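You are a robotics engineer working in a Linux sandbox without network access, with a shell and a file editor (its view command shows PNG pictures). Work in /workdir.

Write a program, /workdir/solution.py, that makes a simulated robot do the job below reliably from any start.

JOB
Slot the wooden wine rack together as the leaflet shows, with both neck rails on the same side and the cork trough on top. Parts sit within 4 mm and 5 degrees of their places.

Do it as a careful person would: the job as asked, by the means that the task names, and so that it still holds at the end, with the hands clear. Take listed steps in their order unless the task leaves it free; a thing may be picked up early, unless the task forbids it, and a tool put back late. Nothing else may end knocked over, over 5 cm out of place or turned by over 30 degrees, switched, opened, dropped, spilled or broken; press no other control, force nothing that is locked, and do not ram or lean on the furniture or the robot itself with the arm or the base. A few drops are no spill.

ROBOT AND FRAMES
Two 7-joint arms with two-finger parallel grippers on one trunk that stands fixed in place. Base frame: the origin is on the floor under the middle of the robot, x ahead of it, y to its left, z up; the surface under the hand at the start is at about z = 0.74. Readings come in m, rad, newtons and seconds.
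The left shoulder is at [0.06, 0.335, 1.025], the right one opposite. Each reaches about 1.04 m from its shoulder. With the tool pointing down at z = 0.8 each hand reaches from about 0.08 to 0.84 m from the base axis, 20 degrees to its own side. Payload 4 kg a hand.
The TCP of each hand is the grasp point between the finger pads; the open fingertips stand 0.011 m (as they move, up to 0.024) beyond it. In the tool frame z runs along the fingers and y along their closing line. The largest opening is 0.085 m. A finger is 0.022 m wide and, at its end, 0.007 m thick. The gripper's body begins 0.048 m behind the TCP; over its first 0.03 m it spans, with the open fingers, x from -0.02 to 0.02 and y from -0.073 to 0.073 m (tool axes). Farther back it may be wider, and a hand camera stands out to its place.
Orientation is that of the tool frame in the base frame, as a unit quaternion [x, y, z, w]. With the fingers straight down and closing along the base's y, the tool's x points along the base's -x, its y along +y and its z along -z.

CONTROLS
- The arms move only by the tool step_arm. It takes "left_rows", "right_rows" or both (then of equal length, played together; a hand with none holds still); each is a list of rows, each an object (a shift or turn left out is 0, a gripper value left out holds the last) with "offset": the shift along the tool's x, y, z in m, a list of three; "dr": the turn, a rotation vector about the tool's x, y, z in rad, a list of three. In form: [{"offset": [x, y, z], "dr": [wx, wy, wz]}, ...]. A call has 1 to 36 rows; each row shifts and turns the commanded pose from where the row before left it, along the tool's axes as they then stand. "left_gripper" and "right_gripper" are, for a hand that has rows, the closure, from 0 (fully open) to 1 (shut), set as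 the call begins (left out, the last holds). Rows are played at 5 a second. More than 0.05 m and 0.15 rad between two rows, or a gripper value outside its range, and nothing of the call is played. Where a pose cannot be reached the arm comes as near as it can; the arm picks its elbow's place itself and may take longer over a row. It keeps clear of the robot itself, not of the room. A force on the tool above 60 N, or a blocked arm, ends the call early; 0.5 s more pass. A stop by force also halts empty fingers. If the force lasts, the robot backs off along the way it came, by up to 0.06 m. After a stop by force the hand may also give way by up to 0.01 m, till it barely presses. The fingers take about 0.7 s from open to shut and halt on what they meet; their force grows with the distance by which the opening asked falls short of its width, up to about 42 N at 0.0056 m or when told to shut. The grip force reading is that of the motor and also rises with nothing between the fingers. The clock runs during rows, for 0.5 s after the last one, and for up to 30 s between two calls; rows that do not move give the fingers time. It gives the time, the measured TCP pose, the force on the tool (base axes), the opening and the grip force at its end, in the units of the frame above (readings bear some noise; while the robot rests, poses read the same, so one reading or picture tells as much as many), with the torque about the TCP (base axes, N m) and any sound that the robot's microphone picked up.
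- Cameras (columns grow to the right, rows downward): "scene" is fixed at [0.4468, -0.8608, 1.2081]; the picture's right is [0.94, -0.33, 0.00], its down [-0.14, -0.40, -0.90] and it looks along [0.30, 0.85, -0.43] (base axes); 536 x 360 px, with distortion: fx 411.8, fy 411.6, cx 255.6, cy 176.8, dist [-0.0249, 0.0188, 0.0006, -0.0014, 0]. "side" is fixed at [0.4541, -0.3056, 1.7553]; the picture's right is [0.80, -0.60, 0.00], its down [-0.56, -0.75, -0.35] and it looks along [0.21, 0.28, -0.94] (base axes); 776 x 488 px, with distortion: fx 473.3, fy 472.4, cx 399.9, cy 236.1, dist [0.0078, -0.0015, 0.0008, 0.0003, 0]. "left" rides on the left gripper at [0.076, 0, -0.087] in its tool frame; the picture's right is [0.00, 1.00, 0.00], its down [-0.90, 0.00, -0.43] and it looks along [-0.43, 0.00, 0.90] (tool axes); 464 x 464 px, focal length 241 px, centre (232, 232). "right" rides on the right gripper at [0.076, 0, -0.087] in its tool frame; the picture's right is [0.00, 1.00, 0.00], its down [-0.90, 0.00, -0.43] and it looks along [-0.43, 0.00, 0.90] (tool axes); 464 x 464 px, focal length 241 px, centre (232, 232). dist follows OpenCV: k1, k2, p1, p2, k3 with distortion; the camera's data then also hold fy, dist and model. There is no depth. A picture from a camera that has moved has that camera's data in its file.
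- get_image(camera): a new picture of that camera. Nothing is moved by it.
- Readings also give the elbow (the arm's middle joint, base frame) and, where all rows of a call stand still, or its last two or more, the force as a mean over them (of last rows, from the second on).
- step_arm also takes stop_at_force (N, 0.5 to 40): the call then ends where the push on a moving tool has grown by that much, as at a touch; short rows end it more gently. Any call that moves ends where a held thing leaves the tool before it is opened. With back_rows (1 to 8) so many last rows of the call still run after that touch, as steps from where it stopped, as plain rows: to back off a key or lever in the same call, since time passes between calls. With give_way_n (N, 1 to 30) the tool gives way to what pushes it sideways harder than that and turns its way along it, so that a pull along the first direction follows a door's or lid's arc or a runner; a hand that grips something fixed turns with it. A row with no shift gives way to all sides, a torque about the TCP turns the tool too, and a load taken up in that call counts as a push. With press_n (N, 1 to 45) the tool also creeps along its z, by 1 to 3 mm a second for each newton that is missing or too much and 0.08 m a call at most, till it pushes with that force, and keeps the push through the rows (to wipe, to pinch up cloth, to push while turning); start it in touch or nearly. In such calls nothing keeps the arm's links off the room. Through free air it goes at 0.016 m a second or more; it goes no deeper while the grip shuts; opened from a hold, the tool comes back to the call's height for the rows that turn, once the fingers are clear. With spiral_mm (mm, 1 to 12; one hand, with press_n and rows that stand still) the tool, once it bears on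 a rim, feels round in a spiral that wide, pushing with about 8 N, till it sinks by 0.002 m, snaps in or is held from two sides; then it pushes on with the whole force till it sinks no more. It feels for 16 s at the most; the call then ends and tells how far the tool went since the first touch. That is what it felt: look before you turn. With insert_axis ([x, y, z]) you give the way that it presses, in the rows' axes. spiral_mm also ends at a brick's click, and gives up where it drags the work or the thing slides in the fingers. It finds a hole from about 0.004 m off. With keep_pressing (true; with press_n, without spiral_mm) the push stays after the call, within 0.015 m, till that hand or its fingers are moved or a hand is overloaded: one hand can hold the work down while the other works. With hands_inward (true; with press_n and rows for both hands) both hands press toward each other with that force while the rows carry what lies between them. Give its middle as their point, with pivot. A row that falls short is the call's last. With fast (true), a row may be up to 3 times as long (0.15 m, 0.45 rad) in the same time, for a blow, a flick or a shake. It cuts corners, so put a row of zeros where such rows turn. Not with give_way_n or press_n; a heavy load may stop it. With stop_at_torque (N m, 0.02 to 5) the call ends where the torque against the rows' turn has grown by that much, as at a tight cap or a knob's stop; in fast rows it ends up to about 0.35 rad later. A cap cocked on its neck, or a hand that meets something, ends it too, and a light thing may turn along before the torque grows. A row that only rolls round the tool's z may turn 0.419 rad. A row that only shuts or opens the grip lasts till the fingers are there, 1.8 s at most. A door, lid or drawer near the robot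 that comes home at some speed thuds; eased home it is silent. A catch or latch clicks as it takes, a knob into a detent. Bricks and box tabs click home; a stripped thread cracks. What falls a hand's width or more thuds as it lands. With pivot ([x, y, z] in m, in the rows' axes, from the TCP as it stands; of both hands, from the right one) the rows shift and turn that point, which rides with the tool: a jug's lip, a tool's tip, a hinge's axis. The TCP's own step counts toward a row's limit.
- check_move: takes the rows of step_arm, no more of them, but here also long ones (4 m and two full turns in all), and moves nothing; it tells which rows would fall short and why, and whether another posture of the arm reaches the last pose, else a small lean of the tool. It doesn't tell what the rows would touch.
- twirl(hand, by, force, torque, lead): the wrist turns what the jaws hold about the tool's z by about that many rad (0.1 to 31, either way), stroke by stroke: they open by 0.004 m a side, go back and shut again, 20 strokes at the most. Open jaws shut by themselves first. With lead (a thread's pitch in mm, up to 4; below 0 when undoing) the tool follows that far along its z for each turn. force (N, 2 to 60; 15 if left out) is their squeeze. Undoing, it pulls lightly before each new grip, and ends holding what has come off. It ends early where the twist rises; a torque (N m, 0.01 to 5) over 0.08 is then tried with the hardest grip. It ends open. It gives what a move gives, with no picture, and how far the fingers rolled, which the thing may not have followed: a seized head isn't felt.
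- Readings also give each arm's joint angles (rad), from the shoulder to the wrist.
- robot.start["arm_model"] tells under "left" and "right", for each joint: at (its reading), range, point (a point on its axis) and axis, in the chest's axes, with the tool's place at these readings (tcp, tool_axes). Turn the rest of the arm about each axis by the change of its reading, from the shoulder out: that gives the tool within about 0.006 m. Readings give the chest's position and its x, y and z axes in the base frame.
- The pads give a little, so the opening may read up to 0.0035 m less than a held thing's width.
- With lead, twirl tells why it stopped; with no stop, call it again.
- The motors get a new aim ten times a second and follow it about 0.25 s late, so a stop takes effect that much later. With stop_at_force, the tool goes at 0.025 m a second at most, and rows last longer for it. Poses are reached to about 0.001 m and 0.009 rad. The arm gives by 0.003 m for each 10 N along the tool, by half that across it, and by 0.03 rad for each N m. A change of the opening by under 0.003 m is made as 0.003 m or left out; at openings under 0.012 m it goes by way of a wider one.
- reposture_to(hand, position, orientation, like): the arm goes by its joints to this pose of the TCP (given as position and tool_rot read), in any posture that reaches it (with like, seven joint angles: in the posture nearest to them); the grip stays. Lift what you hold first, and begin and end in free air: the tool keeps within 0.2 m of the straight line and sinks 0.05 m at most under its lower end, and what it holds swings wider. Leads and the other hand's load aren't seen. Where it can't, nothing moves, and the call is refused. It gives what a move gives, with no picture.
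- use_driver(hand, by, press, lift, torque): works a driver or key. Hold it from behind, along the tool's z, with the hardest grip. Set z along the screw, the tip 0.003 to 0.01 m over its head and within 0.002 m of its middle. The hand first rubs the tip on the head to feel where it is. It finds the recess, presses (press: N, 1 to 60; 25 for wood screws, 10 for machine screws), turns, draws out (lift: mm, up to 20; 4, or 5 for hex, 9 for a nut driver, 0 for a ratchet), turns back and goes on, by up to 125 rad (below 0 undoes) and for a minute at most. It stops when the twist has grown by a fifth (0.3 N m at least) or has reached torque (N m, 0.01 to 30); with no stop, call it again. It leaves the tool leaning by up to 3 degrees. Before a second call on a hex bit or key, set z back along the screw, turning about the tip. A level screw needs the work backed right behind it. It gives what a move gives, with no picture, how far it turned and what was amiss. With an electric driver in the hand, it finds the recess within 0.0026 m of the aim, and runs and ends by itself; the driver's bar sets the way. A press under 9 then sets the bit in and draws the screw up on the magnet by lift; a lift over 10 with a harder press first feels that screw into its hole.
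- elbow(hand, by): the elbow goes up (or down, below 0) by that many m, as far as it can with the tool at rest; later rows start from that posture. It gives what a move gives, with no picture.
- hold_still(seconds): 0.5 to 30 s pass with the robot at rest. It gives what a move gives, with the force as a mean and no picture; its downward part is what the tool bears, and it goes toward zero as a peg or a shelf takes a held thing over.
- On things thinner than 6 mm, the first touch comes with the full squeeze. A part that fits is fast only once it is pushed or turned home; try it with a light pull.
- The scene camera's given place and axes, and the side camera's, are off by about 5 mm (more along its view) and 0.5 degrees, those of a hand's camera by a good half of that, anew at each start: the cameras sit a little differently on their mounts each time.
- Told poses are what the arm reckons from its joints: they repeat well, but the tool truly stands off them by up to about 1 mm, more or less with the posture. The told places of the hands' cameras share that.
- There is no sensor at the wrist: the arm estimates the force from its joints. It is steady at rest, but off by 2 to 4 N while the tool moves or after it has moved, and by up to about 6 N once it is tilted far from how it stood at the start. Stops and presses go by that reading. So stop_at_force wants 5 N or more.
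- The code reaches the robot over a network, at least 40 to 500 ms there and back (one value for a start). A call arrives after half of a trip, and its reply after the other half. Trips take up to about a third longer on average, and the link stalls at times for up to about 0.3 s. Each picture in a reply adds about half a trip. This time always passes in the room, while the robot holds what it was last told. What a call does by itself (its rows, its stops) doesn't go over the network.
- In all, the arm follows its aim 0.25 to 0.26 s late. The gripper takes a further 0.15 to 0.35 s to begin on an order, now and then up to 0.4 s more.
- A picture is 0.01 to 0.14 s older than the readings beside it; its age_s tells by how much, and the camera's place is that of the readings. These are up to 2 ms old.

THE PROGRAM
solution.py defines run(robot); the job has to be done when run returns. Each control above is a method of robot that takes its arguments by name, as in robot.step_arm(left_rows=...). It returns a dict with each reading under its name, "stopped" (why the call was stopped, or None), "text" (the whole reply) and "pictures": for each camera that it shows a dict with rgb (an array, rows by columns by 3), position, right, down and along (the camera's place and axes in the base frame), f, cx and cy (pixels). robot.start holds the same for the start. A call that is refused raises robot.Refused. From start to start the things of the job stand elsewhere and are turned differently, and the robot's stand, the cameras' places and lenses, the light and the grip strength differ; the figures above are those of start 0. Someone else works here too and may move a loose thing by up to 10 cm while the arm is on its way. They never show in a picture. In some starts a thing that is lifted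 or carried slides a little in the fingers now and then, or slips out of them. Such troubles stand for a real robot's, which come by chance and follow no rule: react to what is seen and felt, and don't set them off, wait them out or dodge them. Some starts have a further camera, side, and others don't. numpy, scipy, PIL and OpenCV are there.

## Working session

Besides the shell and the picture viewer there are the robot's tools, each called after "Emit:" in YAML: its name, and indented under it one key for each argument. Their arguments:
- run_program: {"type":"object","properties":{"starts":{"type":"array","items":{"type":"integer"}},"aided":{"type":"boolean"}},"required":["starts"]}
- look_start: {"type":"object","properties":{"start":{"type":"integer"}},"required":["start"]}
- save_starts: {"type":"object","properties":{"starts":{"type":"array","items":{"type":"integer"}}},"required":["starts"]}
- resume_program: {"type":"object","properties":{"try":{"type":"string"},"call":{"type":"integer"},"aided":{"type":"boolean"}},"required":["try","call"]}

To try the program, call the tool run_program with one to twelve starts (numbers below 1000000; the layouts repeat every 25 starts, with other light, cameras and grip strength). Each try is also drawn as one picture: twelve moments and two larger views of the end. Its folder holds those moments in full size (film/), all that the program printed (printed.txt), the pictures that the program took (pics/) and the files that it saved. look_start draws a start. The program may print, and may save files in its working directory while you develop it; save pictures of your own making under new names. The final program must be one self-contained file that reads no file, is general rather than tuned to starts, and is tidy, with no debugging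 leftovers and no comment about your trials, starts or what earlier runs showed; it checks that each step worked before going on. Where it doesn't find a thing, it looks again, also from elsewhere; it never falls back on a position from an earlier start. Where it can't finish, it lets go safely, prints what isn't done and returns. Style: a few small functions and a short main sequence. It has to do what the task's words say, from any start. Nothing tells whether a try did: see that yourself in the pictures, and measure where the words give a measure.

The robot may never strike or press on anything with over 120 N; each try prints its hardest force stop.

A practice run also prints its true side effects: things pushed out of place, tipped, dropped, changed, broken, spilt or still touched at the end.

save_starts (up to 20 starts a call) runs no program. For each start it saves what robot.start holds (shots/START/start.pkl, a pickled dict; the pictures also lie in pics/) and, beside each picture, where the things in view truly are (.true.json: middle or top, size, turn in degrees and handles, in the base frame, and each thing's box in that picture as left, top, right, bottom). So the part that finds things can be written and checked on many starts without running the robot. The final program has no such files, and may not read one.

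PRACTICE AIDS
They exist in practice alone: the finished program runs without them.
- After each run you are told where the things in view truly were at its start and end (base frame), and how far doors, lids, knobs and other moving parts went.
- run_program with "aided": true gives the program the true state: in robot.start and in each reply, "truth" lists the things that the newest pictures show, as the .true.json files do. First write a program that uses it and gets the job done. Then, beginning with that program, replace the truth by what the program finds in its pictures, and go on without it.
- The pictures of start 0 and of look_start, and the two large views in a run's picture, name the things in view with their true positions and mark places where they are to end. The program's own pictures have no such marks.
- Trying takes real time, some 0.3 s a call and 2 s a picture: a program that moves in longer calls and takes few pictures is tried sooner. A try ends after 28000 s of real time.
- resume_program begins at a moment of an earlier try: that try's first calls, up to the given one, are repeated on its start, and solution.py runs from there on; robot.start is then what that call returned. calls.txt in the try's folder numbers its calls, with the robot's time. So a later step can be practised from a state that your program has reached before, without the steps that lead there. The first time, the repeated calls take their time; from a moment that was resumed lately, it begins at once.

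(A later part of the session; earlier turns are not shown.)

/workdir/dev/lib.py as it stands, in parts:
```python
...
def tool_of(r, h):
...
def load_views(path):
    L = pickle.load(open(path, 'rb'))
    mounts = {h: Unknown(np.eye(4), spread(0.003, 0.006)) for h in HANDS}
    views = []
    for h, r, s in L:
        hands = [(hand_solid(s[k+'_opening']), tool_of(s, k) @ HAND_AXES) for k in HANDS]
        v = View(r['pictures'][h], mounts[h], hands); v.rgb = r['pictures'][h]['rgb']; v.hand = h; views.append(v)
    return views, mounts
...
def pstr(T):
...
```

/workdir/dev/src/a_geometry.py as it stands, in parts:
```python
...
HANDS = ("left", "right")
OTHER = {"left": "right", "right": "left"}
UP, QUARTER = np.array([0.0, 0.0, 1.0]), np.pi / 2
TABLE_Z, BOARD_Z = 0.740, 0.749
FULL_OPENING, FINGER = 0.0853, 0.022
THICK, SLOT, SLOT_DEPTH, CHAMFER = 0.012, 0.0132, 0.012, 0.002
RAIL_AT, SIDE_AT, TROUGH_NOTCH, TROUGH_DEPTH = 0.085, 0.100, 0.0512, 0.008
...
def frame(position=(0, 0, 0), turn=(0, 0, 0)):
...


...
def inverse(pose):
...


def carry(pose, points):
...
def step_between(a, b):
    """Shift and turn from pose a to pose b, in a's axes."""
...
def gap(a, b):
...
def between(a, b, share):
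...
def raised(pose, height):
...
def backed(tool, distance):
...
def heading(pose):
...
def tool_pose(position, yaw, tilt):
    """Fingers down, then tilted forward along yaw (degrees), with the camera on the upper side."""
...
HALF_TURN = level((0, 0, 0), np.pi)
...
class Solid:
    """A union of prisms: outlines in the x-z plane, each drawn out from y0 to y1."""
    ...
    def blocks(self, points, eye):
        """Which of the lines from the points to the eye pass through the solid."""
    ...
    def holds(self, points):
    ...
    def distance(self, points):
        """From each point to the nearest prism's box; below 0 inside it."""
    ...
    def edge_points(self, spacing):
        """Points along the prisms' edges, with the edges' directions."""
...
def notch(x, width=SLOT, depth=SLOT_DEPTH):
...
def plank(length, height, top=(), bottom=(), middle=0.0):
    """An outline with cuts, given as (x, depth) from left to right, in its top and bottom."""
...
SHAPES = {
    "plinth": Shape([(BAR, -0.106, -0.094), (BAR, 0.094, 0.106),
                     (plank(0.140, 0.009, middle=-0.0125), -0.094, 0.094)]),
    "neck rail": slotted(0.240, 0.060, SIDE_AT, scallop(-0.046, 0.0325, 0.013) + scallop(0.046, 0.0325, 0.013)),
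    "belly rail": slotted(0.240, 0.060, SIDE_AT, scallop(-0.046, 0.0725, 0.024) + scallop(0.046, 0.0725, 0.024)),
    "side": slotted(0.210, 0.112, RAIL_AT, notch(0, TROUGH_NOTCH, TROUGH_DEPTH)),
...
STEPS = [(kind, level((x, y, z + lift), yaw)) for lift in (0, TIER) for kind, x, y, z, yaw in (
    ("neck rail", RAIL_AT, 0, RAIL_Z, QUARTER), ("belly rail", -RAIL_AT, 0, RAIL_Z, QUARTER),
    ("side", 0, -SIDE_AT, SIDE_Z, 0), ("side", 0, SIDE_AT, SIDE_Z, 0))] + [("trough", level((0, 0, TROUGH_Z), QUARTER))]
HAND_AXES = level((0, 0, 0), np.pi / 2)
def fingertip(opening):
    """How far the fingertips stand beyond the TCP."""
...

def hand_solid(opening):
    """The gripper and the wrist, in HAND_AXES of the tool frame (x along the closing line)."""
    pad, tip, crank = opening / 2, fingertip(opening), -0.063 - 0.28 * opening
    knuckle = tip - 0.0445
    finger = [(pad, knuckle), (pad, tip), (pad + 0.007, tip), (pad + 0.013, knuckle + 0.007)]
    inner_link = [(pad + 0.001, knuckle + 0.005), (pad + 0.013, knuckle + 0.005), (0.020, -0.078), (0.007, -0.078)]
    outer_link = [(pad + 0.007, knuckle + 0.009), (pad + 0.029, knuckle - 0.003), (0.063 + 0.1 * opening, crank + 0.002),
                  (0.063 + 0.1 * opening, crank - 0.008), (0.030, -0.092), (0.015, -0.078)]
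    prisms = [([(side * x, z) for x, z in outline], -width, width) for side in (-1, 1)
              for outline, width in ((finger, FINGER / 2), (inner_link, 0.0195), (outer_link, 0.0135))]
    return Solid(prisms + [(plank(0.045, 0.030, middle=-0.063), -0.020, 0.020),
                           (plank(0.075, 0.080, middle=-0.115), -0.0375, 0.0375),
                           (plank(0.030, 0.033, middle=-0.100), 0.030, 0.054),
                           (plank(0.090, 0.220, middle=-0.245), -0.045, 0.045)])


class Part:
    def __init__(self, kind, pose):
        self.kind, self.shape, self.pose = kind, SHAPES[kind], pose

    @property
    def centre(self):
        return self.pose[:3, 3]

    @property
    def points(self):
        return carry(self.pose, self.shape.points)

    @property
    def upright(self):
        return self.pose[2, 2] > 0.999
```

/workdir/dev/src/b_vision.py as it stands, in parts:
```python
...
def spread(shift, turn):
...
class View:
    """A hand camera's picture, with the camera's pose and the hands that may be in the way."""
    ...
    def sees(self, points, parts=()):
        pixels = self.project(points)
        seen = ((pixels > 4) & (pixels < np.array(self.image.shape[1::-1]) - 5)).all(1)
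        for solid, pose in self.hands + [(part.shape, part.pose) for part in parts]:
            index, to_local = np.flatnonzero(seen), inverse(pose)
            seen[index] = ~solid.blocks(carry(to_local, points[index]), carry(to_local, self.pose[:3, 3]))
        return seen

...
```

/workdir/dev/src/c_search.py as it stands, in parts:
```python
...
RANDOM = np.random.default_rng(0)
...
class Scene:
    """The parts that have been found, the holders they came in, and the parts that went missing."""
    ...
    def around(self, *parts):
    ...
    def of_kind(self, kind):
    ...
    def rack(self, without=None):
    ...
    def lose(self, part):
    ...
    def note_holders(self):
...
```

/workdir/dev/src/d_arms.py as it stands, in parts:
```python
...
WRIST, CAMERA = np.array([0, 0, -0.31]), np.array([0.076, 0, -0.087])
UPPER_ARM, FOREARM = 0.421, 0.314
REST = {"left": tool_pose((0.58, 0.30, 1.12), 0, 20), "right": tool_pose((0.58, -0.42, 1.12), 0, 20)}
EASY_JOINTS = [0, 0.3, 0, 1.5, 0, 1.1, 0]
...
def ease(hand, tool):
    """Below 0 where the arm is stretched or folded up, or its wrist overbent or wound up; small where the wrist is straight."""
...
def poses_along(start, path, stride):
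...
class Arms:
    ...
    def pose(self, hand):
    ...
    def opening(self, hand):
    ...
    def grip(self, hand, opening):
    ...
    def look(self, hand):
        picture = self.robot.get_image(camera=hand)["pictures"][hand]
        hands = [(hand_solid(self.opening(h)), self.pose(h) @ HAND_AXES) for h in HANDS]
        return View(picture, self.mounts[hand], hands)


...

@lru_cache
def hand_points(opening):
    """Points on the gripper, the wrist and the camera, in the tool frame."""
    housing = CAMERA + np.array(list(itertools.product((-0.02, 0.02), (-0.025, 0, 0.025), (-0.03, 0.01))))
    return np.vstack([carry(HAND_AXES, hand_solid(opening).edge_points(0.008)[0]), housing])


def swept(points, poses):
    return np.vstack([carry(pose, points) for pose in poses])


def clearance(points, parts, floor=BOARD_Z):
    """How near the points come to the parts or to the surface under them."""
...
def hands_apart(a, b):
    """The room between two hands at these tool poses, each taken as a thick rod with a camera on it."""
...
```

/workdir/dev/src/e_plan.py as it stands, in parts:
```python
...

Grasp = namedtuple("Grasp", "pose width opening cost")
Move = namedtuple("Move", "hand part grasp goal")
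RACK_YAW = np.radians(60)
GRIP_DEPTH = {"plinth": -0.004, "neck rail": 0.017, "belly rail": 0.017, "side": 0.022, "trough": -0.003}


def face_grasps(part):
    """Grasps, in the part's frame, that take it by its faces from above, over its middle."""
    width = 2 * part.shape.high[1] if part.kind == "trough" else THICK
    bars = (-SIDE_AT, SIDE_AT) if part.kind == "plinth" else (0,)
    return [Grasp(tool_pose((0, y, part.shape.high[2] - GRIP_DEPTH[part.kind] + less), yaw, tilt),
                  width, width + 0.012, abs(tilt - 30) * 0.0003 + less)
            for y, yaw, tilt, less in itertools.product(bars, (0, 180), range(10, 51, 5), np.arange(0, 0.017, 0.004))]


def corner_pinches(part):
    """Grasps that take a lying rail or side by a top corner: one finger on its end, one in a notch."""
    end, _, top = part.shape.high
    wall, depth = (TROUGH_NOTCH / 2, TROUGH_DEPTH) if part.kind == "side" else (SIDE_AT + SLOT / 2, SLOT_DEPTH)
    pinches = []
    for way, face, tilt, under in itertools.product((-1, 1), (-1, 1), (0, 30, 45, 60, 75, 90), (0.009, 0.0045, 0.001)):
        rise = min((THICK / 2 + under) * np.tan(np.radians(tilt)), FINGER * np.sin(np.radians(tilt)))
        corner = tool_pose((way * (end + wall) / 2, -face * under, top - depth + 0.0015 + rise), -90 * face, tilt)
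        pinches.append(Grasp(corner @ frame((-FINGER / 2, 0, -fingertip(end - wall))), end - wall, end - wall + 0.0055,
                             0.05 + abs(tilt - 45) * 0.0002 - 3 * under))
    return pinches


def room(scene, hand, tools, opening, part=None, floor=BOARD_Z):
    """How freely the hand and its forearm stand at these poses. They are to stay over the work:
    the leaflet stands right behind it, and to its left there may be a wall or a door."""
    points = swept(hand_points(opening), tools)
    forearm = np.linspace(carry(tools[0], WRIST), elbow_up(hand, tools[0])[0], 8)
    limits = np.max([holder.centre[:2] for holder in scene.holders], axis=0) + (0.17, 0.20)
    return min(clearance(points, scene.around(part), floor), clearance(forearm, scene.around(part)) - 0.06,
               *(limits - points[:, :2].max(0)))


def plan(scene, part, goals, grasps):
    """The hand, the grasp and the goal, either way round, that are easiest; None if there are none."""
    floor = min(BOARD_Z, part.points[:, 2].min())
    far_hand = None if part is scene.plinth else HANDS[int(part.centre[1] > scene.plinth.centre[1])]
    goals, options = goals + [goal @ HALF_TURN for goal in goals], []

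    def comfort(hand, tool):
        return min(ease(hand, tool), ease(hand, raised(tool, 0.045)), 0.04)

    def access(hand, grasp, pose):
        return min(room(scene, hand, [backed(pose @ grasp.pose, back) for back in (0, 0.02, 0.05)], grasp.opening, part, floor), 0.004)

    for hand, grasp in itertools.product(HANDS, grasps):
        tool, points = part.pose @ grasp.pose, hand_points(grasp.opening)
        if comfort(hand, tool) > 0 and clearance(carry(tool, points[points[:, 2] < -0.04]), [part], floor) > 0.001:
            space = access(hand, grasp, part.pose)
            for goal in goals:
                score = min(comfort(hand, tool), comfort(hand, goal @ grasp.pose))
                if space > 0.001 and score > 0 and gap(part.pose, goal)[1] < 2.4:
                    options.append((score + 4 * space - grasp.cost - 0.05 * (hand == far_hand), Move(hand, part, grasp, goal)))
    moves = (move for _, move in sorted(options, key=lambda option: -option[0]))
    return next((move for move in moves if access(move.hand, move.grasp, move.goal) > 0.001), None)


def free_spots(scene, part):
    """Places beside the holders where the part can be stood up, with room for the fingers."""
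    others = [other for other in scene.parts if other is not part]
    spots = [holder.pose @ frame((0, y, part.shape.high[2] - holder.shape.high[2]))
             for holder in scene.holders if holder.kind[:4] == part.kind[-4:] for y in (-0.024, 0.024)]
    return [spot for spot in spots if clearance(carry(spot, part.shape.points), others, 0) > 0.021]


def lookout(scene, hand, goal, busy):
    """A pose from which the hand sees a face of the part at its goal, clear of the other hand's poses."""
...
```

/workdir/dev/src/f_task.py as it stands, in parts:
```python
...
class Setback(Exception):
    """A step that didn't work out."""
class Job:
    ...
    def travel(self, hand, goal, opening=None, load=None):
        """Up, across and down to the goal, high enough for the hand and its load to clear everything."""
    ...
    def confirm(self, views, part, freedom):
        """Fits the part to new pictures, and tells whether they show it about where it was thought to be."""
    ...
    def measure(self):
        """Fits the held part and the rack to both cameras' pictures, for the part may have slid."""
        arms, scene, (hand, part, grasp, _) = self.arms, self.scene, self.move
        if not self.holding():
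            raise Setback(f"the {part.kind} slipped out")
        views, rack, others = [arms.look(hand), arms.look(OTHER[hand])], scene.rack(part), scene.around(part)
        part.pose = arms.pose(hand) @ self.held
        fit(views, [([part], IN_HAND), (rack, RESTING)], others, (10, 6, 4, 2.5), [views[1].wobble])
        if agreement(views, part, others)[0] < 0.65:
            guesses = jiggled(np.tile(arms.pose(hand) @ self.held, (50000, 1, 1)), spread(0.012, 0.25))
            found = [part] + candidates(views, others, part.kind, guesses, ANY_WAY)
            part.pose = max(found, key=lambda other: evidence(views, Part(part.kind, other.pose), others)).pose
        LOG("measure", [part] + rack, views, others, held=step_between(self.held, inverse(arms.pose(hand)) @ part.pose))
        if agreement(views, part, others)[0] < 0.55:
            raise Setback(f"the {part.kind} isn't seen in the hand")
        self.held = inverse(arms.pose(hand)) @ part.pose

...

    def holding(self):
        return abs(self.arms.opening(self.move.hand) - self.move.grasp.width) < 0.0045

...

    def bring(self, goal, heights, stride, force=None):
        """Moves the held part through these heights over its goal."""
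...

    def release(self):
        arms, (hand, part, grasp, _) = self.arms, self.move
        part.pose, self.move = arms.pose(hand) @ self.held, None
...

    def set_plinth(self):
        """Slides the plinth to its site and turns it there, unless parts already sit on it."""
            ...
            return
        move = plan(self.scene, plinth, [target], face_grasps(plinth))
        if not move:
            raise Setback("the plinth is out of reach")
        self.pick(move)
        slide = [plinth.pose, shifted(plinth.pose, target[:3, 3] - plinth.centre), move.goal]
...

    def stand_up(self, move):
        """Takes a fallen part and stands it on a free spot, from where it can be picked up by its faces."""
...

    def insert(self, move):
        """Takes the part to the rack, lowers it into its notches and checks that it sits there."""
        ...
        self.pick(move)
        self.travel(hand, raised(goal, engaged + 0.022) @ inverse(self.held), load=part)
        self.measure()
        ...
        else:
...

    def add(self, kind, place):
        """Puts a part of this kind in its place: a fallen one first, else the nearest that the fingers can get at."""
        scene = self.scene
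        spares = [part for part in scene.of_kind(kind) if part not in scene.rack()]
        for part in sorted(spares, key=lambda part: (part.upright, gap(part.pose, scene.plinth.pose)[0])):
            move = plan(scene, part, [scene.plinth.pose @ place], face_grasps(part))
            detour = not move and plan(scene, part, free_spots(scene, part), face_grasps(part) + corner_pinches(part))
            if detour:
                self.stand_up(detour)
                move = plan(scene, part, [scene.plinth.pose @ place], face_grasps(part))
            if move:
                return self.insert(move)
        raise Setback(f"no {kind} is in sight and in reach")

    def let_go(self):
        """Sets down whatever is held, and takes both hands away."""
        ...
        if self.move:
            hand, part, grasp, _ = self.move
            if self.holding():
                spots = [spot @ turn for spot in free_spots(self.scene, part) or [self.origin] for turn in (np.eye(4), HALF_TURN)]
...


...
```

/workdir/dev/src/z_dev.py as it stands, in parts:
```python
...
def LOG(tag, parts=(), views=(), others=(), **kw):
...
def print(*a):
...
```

```bash
cd /workdir; grep -v '^  ' runs/011_start7/log.txt | cut -c1-700 | grep -A1 -E 'PRINT|survey' | grep -E 'survey|PRINT' | head -9; sed -n '/^  23[0-6] /p' runs/011_start7/log.txt | cut -c1-200; ls runs/011_start7/film
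```

```text
#30 survey belly rail [678.5 210.6 781.0|0.1 -0.0 0.0] 0.88(1573) neck rail [678.8 30.3 780.5|0.1 -0.0 0.1] 0.90(2437) side [679.4 -363.6 804.9|0.1 -0.0 0.0] 0.90(892) plinth [709.5 -144.9 766.8|0.1 -0.0 0.1] 0.94(4199) belly rail [678.6 150.5 781.0|0.1 -0.0 -0.0] 0.90(1709) side [679.3 -411.7 804.7|0.1 0.0 0.0] 0.84(894) neck rail [678.8 90.4 780.6|0.1 0.0 0.1] 0.89(1782) side [679.3 -315.4 805.1|0.1 -0.0 0.0] 0.83(1169) side [679.5 -460.0 804.5|-0.0 -0.0 -0.1] 0.77(705) missing=['trough']
PRINT Setback: the left hand didn't get there (stopped in row 5 (left hand): the held thing left the tool; the commanded pose is now the measured one)
#114 survey belly rail [678.5 210.7 781.1|0.3 -0.1 0.0] 0.86(1430) neck rail [716.7 -69.9 790.1|-30.1 0.1 0.3] 0.92(2110) side [679.2 -363.4 805.3|0.1 -0.0 0.0] 0.88(832) plinth [674.1 -143.1 766.6|59.9 -0.1 0.1] 0.85(3186) side [679.3 -411.7 805.0|0.0 0.0 0.0] 0.89(781) neck rail [678.8 90.5 780.7|0.1 -0.0 0.1] 0.90(1722) side [679.3 -315.3 805.3|0.1 -0.1 0.1] 0.88(960) side [679.3 -459.8 804.9|0.1 -0.1 -0.1] 0.87(677) belly rail [680.8 174.5 769.1|0.1 0.0 -89.6] 0.86(1407) missing=['trough']
PRINT Setback: the right hand didn't get there (stopped in row 4 (right hand): the held thing left the tool; the commanded pose is now the measured one)
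#180 survey belly rail [631.0 -216.4 789.9|-30.4 -0.0 0.4] 0.92(1406) neck rail [716.7 -69.9 790.3|-30.1 0.1 0.2] 0.92(2026) side [679.2 -363.2 805.6|0.0 0.0 0.0] 0.87(772) plinth [674.0 -143.0 766.9|59.8 -0.0 0.1] 0.85(2610) side [679.2 -411.3 805.4|0.0 -0.0 -0.0] 0.89(747) neck rail [678.9 90.6 780.7|0.1 0.0 0.2] 0.92(1773) side [679.3 -459.5 804.9|0.1 -0.1 -0.1] 0.85(706) belly rail [680.9 174.4 769.1|0.3 0.1 -89.5] 0.84(1640) side [681.6 -315.3 805.6|-0.4 -0.2 0.2] 0.86(972) missing=['trough']
PRINT Setback: the left hand didn't get there (stopped in row 6 (left hand): the held thing left the tool; the commanded pose is now the measured one)
#273 survey belly rail [630.8 -216.2 790.1|-30.4 -0.1 0.3] 0.88(1158) neck rail [716.7 -69.8 790.2|-30.2 0.0 0.1] 0.94(1513) side [587.6 -92.7 852.1|59.7 -0.1 -0.2] 0.74(1424) plinth [673.9 -143.0 767.0|59.7 0.1 0.0] 0.81(1970) side [679.1 -411.0 805.5|0.1 0.0 -0.0] 0.87(786) side [679.2 -459.1 804.9|0.1 -0.1 -0.1] 0.86(651) belly rail [680.9 174.3 769.1|0.3 -0.0 -89.1] 0.84(1890) side [760.2 -193.9 852.3|59.7 -0.2 -0.2] 0.86(1672) neck rail [678.7 66.0 768.7|0.3 -0.0 90.5] 0.91(2193) missing=['trough']
PRINT Setback: no neck rail is in sight and in reach
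#305 survey belly rail [630.8 -216.3 790.3|-30.4 -0.1 0.3] 0.92(1235) neck rail [716.7 -69.9 790.4|-30.2 0.0 0.1] 0.94(1481) side [587.6 -92.8 852.3|59.7 -0.1 -0.2] 0.73(1435) plinth [673.9 -143.0 767.1|59.8 0.1 0.0] 0.81(1965) side [679.3 -411.2 805.5|0.0 0.0 -0.0] 0.85(779) side [679.3 -459.2 805.1|0.1 -0.1 -0.1] 0.87(727) belly rail [680.9 174.2 769.2|0.3 0.0 -89.1] 0.84(1756) side [760.3 -194.0 852.5|59.7 -0.2 -0.2] 0.85(1667) neck rail [678.7 66.0 768.8|0.3 0.0 90.5] 0.90(2107) missing=['trough']
  230 t436 step r n1 [622.3 -231.7 1014.3|59.9 -44.0 179.9] F[1.3, -2.9, -0.3] o85.0 g0 e[0.26, -0.33, 1.4] j[-1.1, 1.1, 1.9]
  232 t438 step l n3 [662.2 89.6 830.0|-0.1 -25.0 -179.4] F[-1.0, -0.1, 1.2] o23.8 g0 e[0.32, 0.19, 1.32] j[0.4, 0.5, -0.8]
  233 t441 step l n9 [679.1 89.6 792.9|-0.1 -25.0 -179.4] F[-1.1, -1.0, 0.3] o23.8 g0 e[0.35, 0.18, 1.3] j[0.4, 0.4, -0.8]
  234 t442 step l n1 [679.0 89.5 793.3|-0.2 -25.1 -179.3] F[-1.0, -1.2, 0.1] o12.1 g38 e[0.34, 0.18, 1.29] j[0.4, 0.4, -0.8]
  235 t444 step l n14 [678.8 89.9 952.5|-0.1 -25.0 -179.4] F[-1.3, -1.5, 0.0] o0.0 g31 e[0.29, 0.22, 1.36] j[0.3, 0.8, -0.6]stopped in row 6 (left hand): the held thing left the tool; the commanded po
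  236 t446 step l n1 [679.1 89.8 952.9|-0.2 -25.0 -179.3] F[-1.3, -1.2, -0.3] o24.2 g0 e[0.29, 0.22, 1.36] j[0.3, 0.8, -0.6]
00_0s.png
01_27s.png
02_93s.png
03_121s.png
04_153s.png
05_192s.png
06_285s.png
07_361s.png
08_447s.png
09_554s.png
10_765s.png
11_891s.png
```

View /workdir/runs/011_start7/film.png

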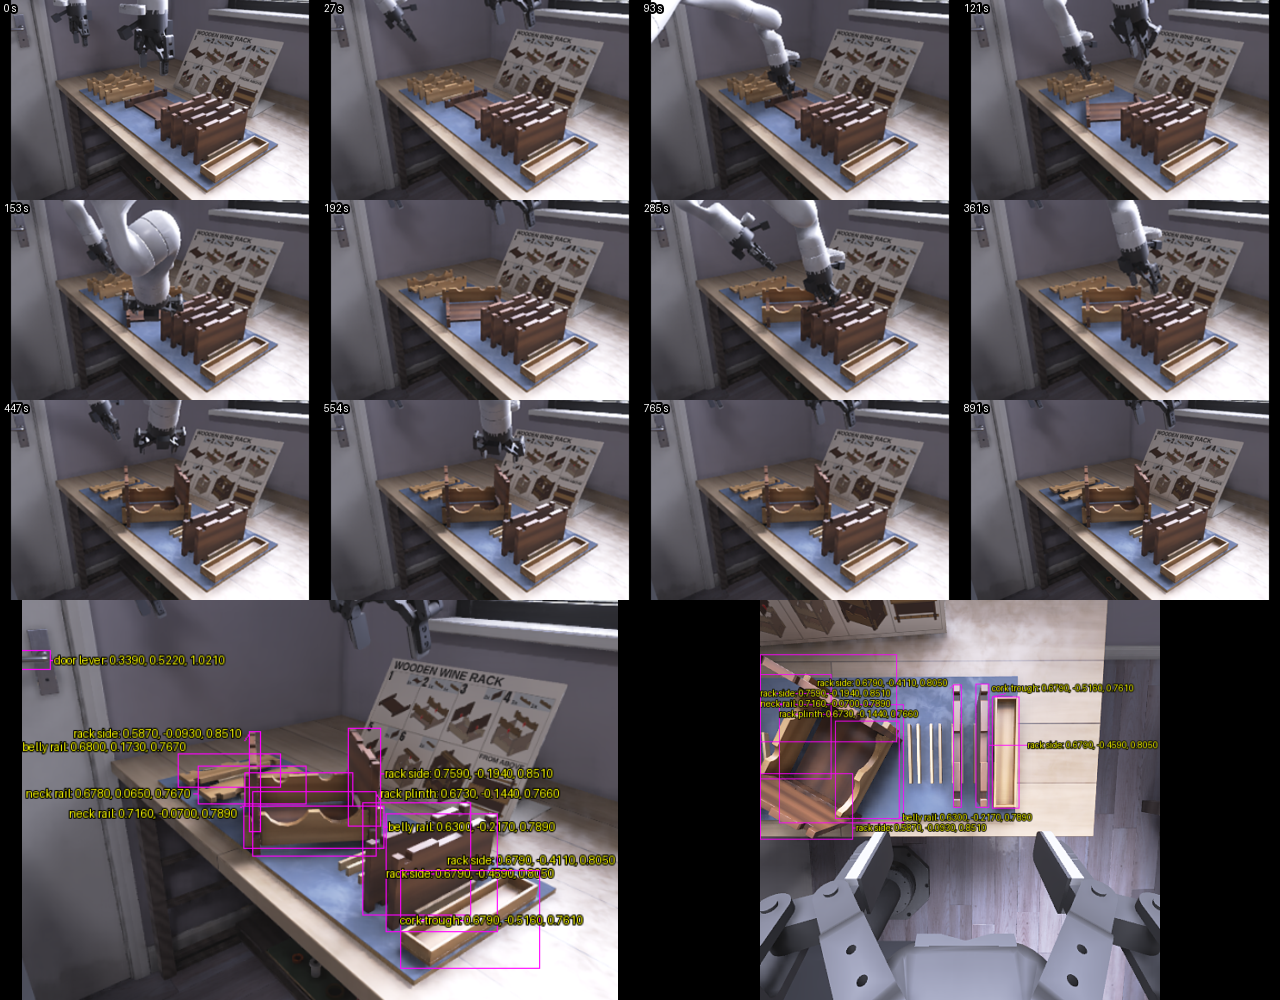

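```bash
cd /workdir; cat > dev/state.py <<'EOF'
# rebuild a Scene from a run's log: holders from the first survey, parts from survey number n
exec(open('/workdir/dev/lib.py').read())
import re
def parts_of(line):
    out=[]
    for k,a,b in re.findall(r'(plinth|side|neck rail|belly rail|trough) \[([^|]*)\|([^\]]*)\]',line):
        T=frame(np.array(a.split(),float)/1e3); T[:3,:3]=Rotation.from_euler('ZYX',np.array(b.split(),float),degrees=True).as_matrix(); out.append(Part(k,T))
    return out
def state(name,n):
    L=[l for l in open(f'/workdir/runs/{name}/log.txt') if re.match(r'#\d+ survey',l)]
    sc=Scene(); sc.parts=parts_of(L[0]); sc.note_holders(); sc.parts=parts_of(L[n]); return sc
def tl(T): return '%4.0f/%2.0f'%(np.degrees(heading(T)),np.degrees(np.arccos(-T[2,2])))
EOF
cat > /tmp/e3.py <<'EOF'
exec(open('/workdir/dev/state.py').read())
sc=state('011_start7',3)
for part in sc.parts:
    if part.upright: continue
    spots=free_spots(sc,part); print(part.kind,pstr(part.pose),'spots',[round(s[1,3],3) for s in spots])
    for g in corner_pinches(part):
        tool=part.pose@g.pose
        if tool[2,2]>-0.3 or g.pose[0,3]*part.pose[0,0]>0 or g.cost>0.04: continue
        P=hand_points(g.opening); best=[]
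        for goal in spots+[s@HALF_TURN for s in spots]:
            best.append((min(ease('left',goal@g.pose),room(sc,'left',[backed(goal@g.pose,b) for b in (0,.02,.05)],g.opening,part)),gap(part.pose,goal)[1],goal[1,3],ease('left',goal@g.pose)))
        print('  ',tl(tool),np.array([ease('left',tool),clearance(carry(tool,P[P[:,2]<-0.04]),[part]),room(sc,'left',[backed(tool,b) for b in (0,.02,.05)],g.opening,part)])*1e3, np.array(max(best) if best else [])*(1e3,1,1,1e3) if best else '')
EOF
python3 /tmp/e3.py
```

```text
belly rail [680.9 174.3 769.1 | yaw 0.30 pitch 0.00 roll -89.10] spots [np.float64(0.187), np.float64(0.235), np.float64(0.127), np.float64(0.174)]
     90/59 [ -16.61   -9.27 -177.61] [47.26  1.56  0.23 64.25]
     90/59 [ -16.86   -4.81 -174.94] [44.66  1.56  0.23 63.73]
     90/44 [  -1.28   25.37 -121.26] [43.8   1.56  0.23 43.8 ]
     90/44 [  -1.9    29.8  -116.69] [43.54  1.56  0.23 43.54]
     90/29 [ 11.15  56.97 -40.59] [ 5.9   1.56  0.23 20.88]
     90/29 [ 10.99  60.94 -39.65] [ 3.68  1.56  0.23 19.97]
     90/14 [20.69 54.14 11.85] [-42.13   1.56   0.23  -0.71]
     90/ 1 [30.2  49.87 11.52] [-46.15   1.56   0.23 -19.46]
neck rail [678.7 66.0 768.7 | yaw 0.30 pitch 0.00 roll 90.50] spots [np.float64(0.235), np.float64(0.054), np.float64(0.066), np.float64(0.114)]
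    -90/60 [-53.3  -13.55 -19.13] [42.41  1.58  0.07 42.41]
    -90/60 [-50.86  -9.03 -17.12] [42.2   1.58  0.07 42.2 ]
    -90/46 [-19.79  20.91  -5.98] [22.13  1.58  0.05 29.19]
    -90/46 [-15.25  25.45  -5.96] [17.63  1.58  0.05 29.1 ]
    -90/31 [28.58 54.67 -5.88] [-34.52   1.58   0.05  20.82]
    -90/31 [28.16 59.18 -5.77] [-39.02   1.58   0.05  21.22]
    -90/16 [62.42 54.14 -4.84] [-63.92   1.58   0.05  15.63]
    -90/ 0 [73.26 49.87  6.27] [-64.07   1.58   0.05  11.63]
```

```bash
cd /workdir
python3 - <<'EOF'
p='/workdir/dev/src/a_geometry.py'; s=open(p).read()
s=s.replace('''def hand_solid(opening):
    """The gripper and the wrist, in HAND_AXES of the tool frame (x along the closing line)."""''','''@lru_cache
def hand_solid(opening, camera=True):
    """The gripper, the wrist and the camera, in HAND_AXES of the tool frame (x along the closing line)."""''')
s=s.replace('''    return Solid(prisms + [(plank(0.045''','''    prisms += [(plank(0.050, 0.040, middle=-0.097), -0.096, -0.056)] * camera
    return Solid(prisms + [(plank(0.045''')
s=s.replace('''class Part:
''','''Obstacle = namedtuple("Obstacle", "shape pose")


def hand_at(tool, opening, camera=True):
    return Obstacle(hand_solid(opening, camera), tool @ HAND_AXES)


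class Part:
''')
open(p,'w').write(s)
p='/workdir/dev/src/b_vision.py'; s=open(p).read()
s=s.replace('''        for solid, pose in self.hands + [(part.shape, part.pose) for part in parts]:
            index, to_local = np.flatnonzero(seen), inverse(pose)
            seen[index] = ~solid.blocks(''','''        for thing in [*self.hands, *parts]:
            index, to_local = np.flatnonzero(seen), inverse(thing.pose)
            seen[index] = ~thing.shape.blocks(''')
open(p,'w').write(s)
p='/workdir/dev/src/d_arms.py'; s=open(p).read()
s=s.replace('''        hands = [(hand_solid(self.opening(h)), self.pose(h) @ HAND_AXES) for h in HANDS]
        return View(picture, self.mounts[hand], hands)''','''        return View(picture, self.mounts[hand], [hand_at(self.pose(h), self.opening(h), h != hand) for h in HANDS])''')
a=s.index("    housing = CAMERA"); b=s.index("def swept")
s=s[:a]+"    return carry(HAND_AXES, hand_solid(opening).edge_points(0.008)[0])\n\n\n"+s[b:]
s=s.replace("(0.58, 0.30, 1.12)","(0.58, 0.30, 1.18)").replace("(0.58, -0.42, 1.12)","(0.58, -0.42, 1.18)")
open(p,'w').write(s)
p='/workdir/dev/lib.py'; s=open(p).read()
s=s.replace("[(hand_solid(s[k+'_opening']), tool_of(s, k) @ HAND_AXES) for k in HANDS]","[hand_at(tool_of(s, k), s[k+'_opening'], k != h) for k in HANDS]")
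open(p,'w').write(s)

p='/workdir/dev/src/e_plan.py'; s=open(p).read()
head=s[:s.index('Grasp = ')]; room=s[s.index('def room('):s.index('def plan(')]; tail=s[s.index('def free_spots'):]
s=head+'''Grasp = namedtuple("Grasp", "pose width opening cost")
Move = namedtuple("Move", "hand part grasp goal")
RACK_YAW = np.radians(60)
GRIP_DEPTH = {"plinth": 0.023, "neck rail": 0.044, "belly rail": 0.044, "side": 0.048, "trough": 0.021}


def grasps(kind, roll, places, tilts, depths):
    """Grasps, in the part's frame, from the side that is on top when it is rolled by so many quarter turns."""
    shape, turn = SHAPES[kind], frame(turn=(-roll * QUARTER, 0, 0))
    _, half, top = np.abs(carry(turn, shape.high))
    width = THICK if kind == "plinth" else 2 * half
    points, found = hand_points(width + 0.012), []
    for (x, y), yaw, tilt, depth in itertools.product(places, (0, 180), tilts, depths):
        corner = tool_pose((x, y, top - depth), yaw, tilt)
        pose = turn @ corner @ frame((FINGER / 2, 0, -fingertip(width)))
        if width < 0.07 and shape.distance(carry(pose, points[points[:, 2] < -0.04])).min() > 0.001:
            found.append(Grasp(pose, width, width + 0.012, 0.0003 * abs(tilt - 30) + max(depths) - depth + 0.1 * abs(x)))
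    return found


def top_grasps(kind):
    """The grasps for putting a part in: by its faces from above, over its middle; the plinth by a bar."""
    places = [(0, -SIDE_AT), (0, SIDE_AT)] if kind == "plinth" else [(0, 0)]
    return grasps(kind, 0, places, range(10, 51, 5), GRIP_DEPTH[kind] - np.arange(0, 0.017, 0.004))


def end_grasps(kind):
    """Grasps by the faces near an end, which leave the middle free for the other hand."""
    depth = min(GRIP_DEPTH[kind], 0.035)
    return [grasp for roll in (0, 2) for grasp in grasps(kind, roll, [(-0.08, 0), (0.08, 0)], (0, 20, 40, 60), [depth])]


def pinches(kind):
    """Grasps for a part that lies flat: across its width, or by a top corner with one finger in a notch."""
    found = [grasp for roll in (-1, 1) for grasp in grasps(kind, roll, [(-0.08, 0), (0, 0), (0.08, 0)], (0, 15, 30), (0.017, 0.0105))]
    end, _, top = SHAPES[kind].high
    wall, depth = (TROUGH_NOTCH / 2, TROUGH_DEPTH) if kind == "side" else (SIDE_AT + SLOT / 2, SLOT_DEPTH)
    for way, face, tilt, under in itertools.product((-1, 1), (-1, 1), (30, 60, 90), (0.010, 0.0045) * (kind != "trough")):
        rise = min((THICK / 2 + under) * np.tan(np.radians(tilt)), FINGER * np.sin(np.radians(tilt)))
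        corner = tool_pose((way * (end + wall) / 2, -face * under, top - depth + 0.0015 + rise), -90 * face, tilt)
        pose = corner @ frame((-FINGER / 2, 0, -fingertip(end - wall)))
        found += [Grasp(tool, end - wall, end - wall + 0.0055, 0.07 - 0.0002 * tilt - under) for tool in (pose, pose @ HALF_TURN)]
    return found


'''+room+'''def holds(scene, part, poses, choices):
    """The ways in which a hand can hold the part in one of these poses, with how easy they are, best first."""
    far_hand = None if part is scene.plinth else HANDS[int(part.centre[1] > scene.plinth.centre[1])]
    floor, found = min(BOARD_Z, part.points[:, 2].min()), []
    for hand, grasp, pose in itertools.product(HANDS, choices, poses):
        tool = pose @ grasp.pose
        comfort = min(ease(hand, tool), ease(hand, raised(tool, 0.045)), 0.04)
        space = comfort > 0 and room(scene, hand, [backed(tool, back) for back in (0, 0.02, 0.05)], grasp.opening, part, floor)
        if space > 0.001:
            score = comfort + 4 * min(space, 0.004) - grasp.cost - 0.05 * (hand == far_hand)
            found.append((score, Move(hand, part, grasp, pose)))
    return sorted(found, key=lambda hold: -hold[0])


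def direct_move(scene, part, goal):
    """The easiest way for one hand to take the part to the goal, either way round; an empty list if there is none."""
    choices = top_grasps(part.kind)
    starts = {(move.hand, id(move.grasp)): score for score, move in holds(scene, part, [part.pose], choices)}
    moves = [(min(score, starts[move.hand, id(move.grasp)]), move) for score, move in holds(scene, part, [goal, goal @ HALF_TURN], choices)
             if (move.hand, id(move.grasp)) in starts and gap(part.pose, move.goal)[1] < 2]
    return [max(moves, key=lambda move: move[0])[1]] if moves else []


def side_by_side(a, b):
    """Whether two hands can come to, hold and leave the same part with these grasps."""
    return all(clearance(swept(hand_points(one.opening + 0.02), [backed(one.pose, back) for back in (0, 0.04, 0.08)]),
                         [hand_at(other.pose, other.opening)], -1) > 0.015 for one, other in ((a, b), (b, a)))


def meeting(scene, giver, start, taker):
    """A pose in free air beside the rack where the part can pass from one hand to the other; None if none is found."""
    def ease_along(hand, first, last):
        return min(ease(hand, between(first, last, share)) for share in (1, 0.8, 0.6, 0.4))

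    part, options = giver.part, []
    side = np.sign(part.centre[1] - scene.plinth.centre[1])
    for _ in range(1500):
        tool = frame(turn=(*RANDOM.uniform(-1.2, 1.2, 2), 0)) @ tool_pose((0, 0, 0), RANDOM.uniform(-130, 130), 0)
        pose = tool @ inverse(giver.grasp.pose)
        pose[:3, 3] = scene.plinth.centre + RANDOM.uniform((-0.06, 0.1, 0.15), (0.02, 0.25, 0.4)) * (1, side, 1)
        give, take = pose @ giver.grasp.pose, pose @ taker.grasp.pose
        if ease(taker.hand, take) > 0.01:
            score = min(ease_along(giver.hand, start @ giver.grasp.pose, give), ease_along(giver.hand, REST[giver.hand], backed(give, 0.07)),
                        ease_along(taker.hand, REST[taker.hand], backed(take, 0.1)), ease(taker.hand, take),
                        1 if taker.goal is None else ease_along(taker.hand, taker.goal @ taker.grasp.pose, take))
            options += [(min(score, 0.04) - 0.005 * gap(start, pose)[1] - 0.05 * pose[2, 3], pose, give, take)] * bool(score > 0.01)
    for _, pose, give, take in sorted(options, key=lambda option: -option[0])[:30]:
        if (min(room(scene, move.hand, [tool, backed(tool, 0.1)], FULL_OPENING, part) for move, tool in ((giver, give), (taker, take))) > 0.02
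                and clearance(carry(pose, part.shape.points), scene.around(part)) > 0.04
                and min(hands_apart(give, REST[taker.hand]), hands_apart(take, REST[giver.hand])) > 0.02):
            return pose


def relay(scene, part, goal):
    """Moves that take a fallen part from hand to hand until it is held as for putting it in; an empty list if none are found."""
    middles = end_grasps(part.kind)
    starts = holds(scene, part, [part.pose], top_grasps(part.kind)[::5] + middles + pinches(part.kind))
    ends = holds(scene, part, [goal, goal @ HALF_TURN], top_grasps(part.kind))
    for tries in range(300 * bool(starts and ends)):
        first, last = (options[RANDOM.integers(min(len(options), 2 + tries // 8))][1] for options in (starts, ends))
        middle = Move(OTHER[first.hand], part, middles[RANDOM.integers(len(middles))], None)
        chain, moves, pose = [first] + [middle] * (first.hand == last.hand) + [last], [], part.pose
        if all(side_by_side(giver.grasp, taker.grasp) for giver, taker in zip(chain, chain[1:])):
            for giver, taker in zip(chain, chain[1:]):
                pose = meeting(scene, giver, pose, taker)
                if pose is None:
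                    break
                moves.append(giver._replace(goal=pose))
            else:
                return moves + [last]
    return []


'''+tail
open(p,'w').write(s)

p='/workdir/dev/src/f_task.py'; s=open(p).read()
a=s.index("    def holding(self):"); b=s.index("    def bring(self")
s=s[:a]+'''    def holding(self, move):
        return abs(self.arms.opening(move.hand) - move.grasp.width) < 0.0045

    def close_on(self, move):
        """Goes gently to the grasp and shuts the fingers; tells whether they hold the part."""
        arms, tool = self.arms, move.part.pose @ move.grasp.pose
        arms.move(move.hand, [backed(tool, 0.045)], 0.02)
        arms.move(move.hand, [tool], 0.005, force=10)
        if gap(arms.pose(move.hand), tool)[0] < 0.004:
            arms.grip(move.hand, 0)
        return self.holding(move)

    def pick(self, move):
        arms, (hand, part, grasp, _), other = self.arms, move, OTHER[move.hand]
        above = backed(part.pose @ grasp.pose, 0.07)
        if min(hands_apart(arms.aims[other], pose) for pose in poses_along(arms.aims[hand], [above], 0.04)) < 0.02:
            self.travel(other, REST[other])
        self.travel(hand, above, grasp.opening)
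        if not self.confirm([arms.look(hand)], part, spread(0.003, 0.01)):
            self.scene.lose(part)
            raise Setback(f"the {part.kind} isn't where it was")
        taken = self.close_on(move)
        self.move, self.origin, self.held = move, part.pose, inverse(arms.pose(hand)) @ part.pose
        if not taken:
            raise Setback(f"the fingers didn't get hold of the {part.kind}")

    def hand_over(self, taker):
        """Brings the held part to its goal in free air, where the other hand takes it."""
        arms, giver = self.arms, self.move
        self.travel(taker.hand, REST[taker.hand])
        self.travel(giver.hand, giver.goal @ inverse(self.held), load=giver.part)
        giver.part.pose = giver.goal
        self.travel(taker.hand, backed(giver.goal @ taker.grasp.pose, 0.1), min(taker.grasp.opening + 0.02, FULL_OPENING))
        for _ in range(2):
            self.measure()
            self.bring(giver.goal, [0], 0.01)
        giver.part.pose = arms.pose(giver.hand) @ self.held
        if not self.close_on(taker):
            self.open_and_leave(taker)
            raise Setback(f"the {taker.hand} hand didn't take the {taker.part.kind} over")
        self.release()
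        self.move, self.held = taker, inverse(arms.pose(taker.hand)) @ taker.part.pose
        self.travel(giver.hand, REST[giver.hand])

'''+s[b:]
a=s.index("    def release(self):"); b=s.index("    def set_plinth")
s=s[:a]+'''    def open_and_leave(self, move):
        self.arms.grip(move.hand, move.grasp.opening)
        self.arms.move(move.hand, [backed(self.arms.aims[move.hand], 0.07)], 0.02)

    def release(self):
        move, self.move = self.move, None
        move.part.pose = self.arms.pose(move.hand) @ self.held
        self.open_and_leave(move)

'''+s[b:]
s=s.replace('''        move = plan(self.scene, plinth, [target], face_grasps(plinth))
        if not move:
            raise Setback("the plinth is out of reach")
''','''        move = next(iter(direct_move(self.scene, plinth, target)), None)
        if not move:
            raise Setback("the plinth is out of reach")
''')
a=s.index("    def stand_up"); b=s.index("        self.travel(hand, raised(goal, engaged")
s=s[:a]+'''    def insert(self):
        """Takes the held part to the rack, watched by the other hand, lowers it into its notches and checks that it sits there."""
        arms, scene, (hand, part, grasp, goal) = self.arms, self.scene, self.move
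        plinth, engaged = scene.plinth, TROUGH_DEPTH if part.kind == "trough" else 2 * SLOT_DEPTH
        place = inverse(plinth.pose) @ goal
        busy = poses_along(raised(arms.aims[hand], 0.07), [raised(goal @ grasp.pose, 0.06), goal @ grasp.pose], 0.04)
        self.travel(OTHER[hand], lookout(scene, OTHER[hand], goal, busy), FULL_OPENING)
'''+s[b:]
a=s.index("    def add(self"); b=s.index("    def let_go")
s=s[:a]+'''    def add(self, kind, place):
        """Puts a part of this kind in its place: by one hand if one can be had so, else from hand to hand."""
        scene, goal = self.scene, self.scene.plinth.pose @ place
        spares = sorted((part for part in scene.of_kind(kind) if part not in scene.rack()), key=lambda part: gap(part.pose, goal)[0])
        moves = next(filter(None, (plan(scene, part, goal) for plan in (direct_move, relay) for part in spares)), None)
        if not moves:
            raise Setback(f"no {kind} is in sight and in reach")
        LOG("plan", moves=[(move.hand, np.round(step_between(np.eye(4), move.grasp.pose), 3).tolist()) for move in moves])
        self.pick(moves[0])
        for move in moves[1:]:
            self.hand_over(move)
        self.insert()

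'''+s[b:]
s=s.replace("if not self.holding():","if not self.holding(self.move):").replace("if self.holding():","if self.holding(self.move):")
s=s.replace("(hand, part, grasp, _) = self.arms, self.scene, self.move\n        if not self.hold","(hand, part, _, _) = self.arms, self.scene, self.move\n        if not self.hold")
s=s.replace("hand, part, grasp, _ = self.move\n            if self.hold","hand, part, _, _ = self.move\n            if self.hold")
open(p,'w').write(s)
EOF
cat > /tmp/e4.py <<'EOF'
exec(open('/workdir/dev/state.py').read())
sc=state('011_start7',3)
def show(moves,part):
    pose=part.pose
    for m in moves:
        print('    ',m.hand,'w%.0f'%(m.grasp.width*1e3),'at x%.0f'%(m.grasp.pose[0,3]*1e3),tl(pose@m.grasp.pose),'->',tl(m.goal@m.grasp.pose),np.round(m.goal[:3,3],2),'wrist',np.round(carry(m.goal@m.grasp.pose,WRIST),2)); pose=m.goal
for part in sc.parts:
    if part.upright: continue
    for rep in range(3):
        t=time.time(); goal=sc.plinth.pose@STEPS[4 if part.kind=='neck rail' else 5][1]
        moves=relay(sc,part,goal); print(part.kind,len(moves),'%.0fs'%(time.time()-t)); show(moves,part)
EOF
python3 /tmp/e4.py
```

```text
belly rail 3 14s
     left w60 at x-69    0/ 1 -> -119/35 [0.67 0.1  0.96] wrist [0.54 0.25 1.23]
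     right w12 at x87   26/64 ->  135/58 [ 0.61 -0.03  1.01] wrist [ 0.63 -0.38  1.17]
     left w12 at x-5  -84/32 ->  -30/35 [ 0.63 -0.22  0.91] wrist [ 0.47 -0.12  1.18]
belly rail 3 3s
     left w60 at x6    0/15 -> -136/39 [0.65 0.05 1.01] wrist [0.61 0.25 1.27]
     right w12 at x87   17/61 ->  119/49 [ 0.64 -0.03  1.04] wrist [ 0.62 -0.35  1.25]
     left w12 at x-5  -91/34 ->  -30/35 [ 0.63 -0.22  0.91] wrist [ 0.47 -0.12  1.18]
belly rail 3 3s
     left w60 at x6    0/15 ->   12/13 [0.63 0.08 0.93] wrist [0.66 0.15 1.25]
     right w12 at x-96   74/77 ->   86/45 [ 0.66 -0.03  1.02] wrist [ 0.65 -0.34  1.28]
     left w12 at x3  -91/45 ->  -30/30 [ 0.63 -0.22  0.91] wrist [ 0.5  -0.14  1.2 ]
neck rail 3 45s
     left w60 at x86    0/15 ->   53/26 [0.62 0.05 0.94] wrist [0.6  0.23 1.19]
     right w12 at x-87   11/55 ->   96/50 [ 0.65 -0.02  1.08] wrist [ 0.52 -0.32  1.29]
     left w12 at x5 -111/33 ->  -30/35 [ 0.72 -0.07  0.91] wrist [0.56 0.02 1.2 ]
neck rail 3 19s
     left w60 at x80    0/30 ->  -24/45 [0.64 0.09 0.94] wrist [ 0.59 -0.1   1.16]
     right w12 at x-96   45/64 ->  -61/57 [ 0.64 -0.02  1.07] wrist [ 0.41 -0.25  1.31]
     left w12 at x-3   51/61 ->  -30/30 [ 0.72 -0.07  0.91] wrist [0.58 0.01 1.2 ]
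neck rail 3 6s
     left w60 at x80    0/30 ->   57/33 [ 0.63 -0.02  1.08] wrist [0.54 0.12 1.32]
     right w12 at x-96   -7/53 ->  129/58 [ 0.61 -0.02  1.03] wrist [ 0.55 -0.37  1.21]
     left w12 at x0 -100/41 ->  -30/25 [ 0.72 -0.07  0.91] wrist [ 0.6  -0.    1.21]
```

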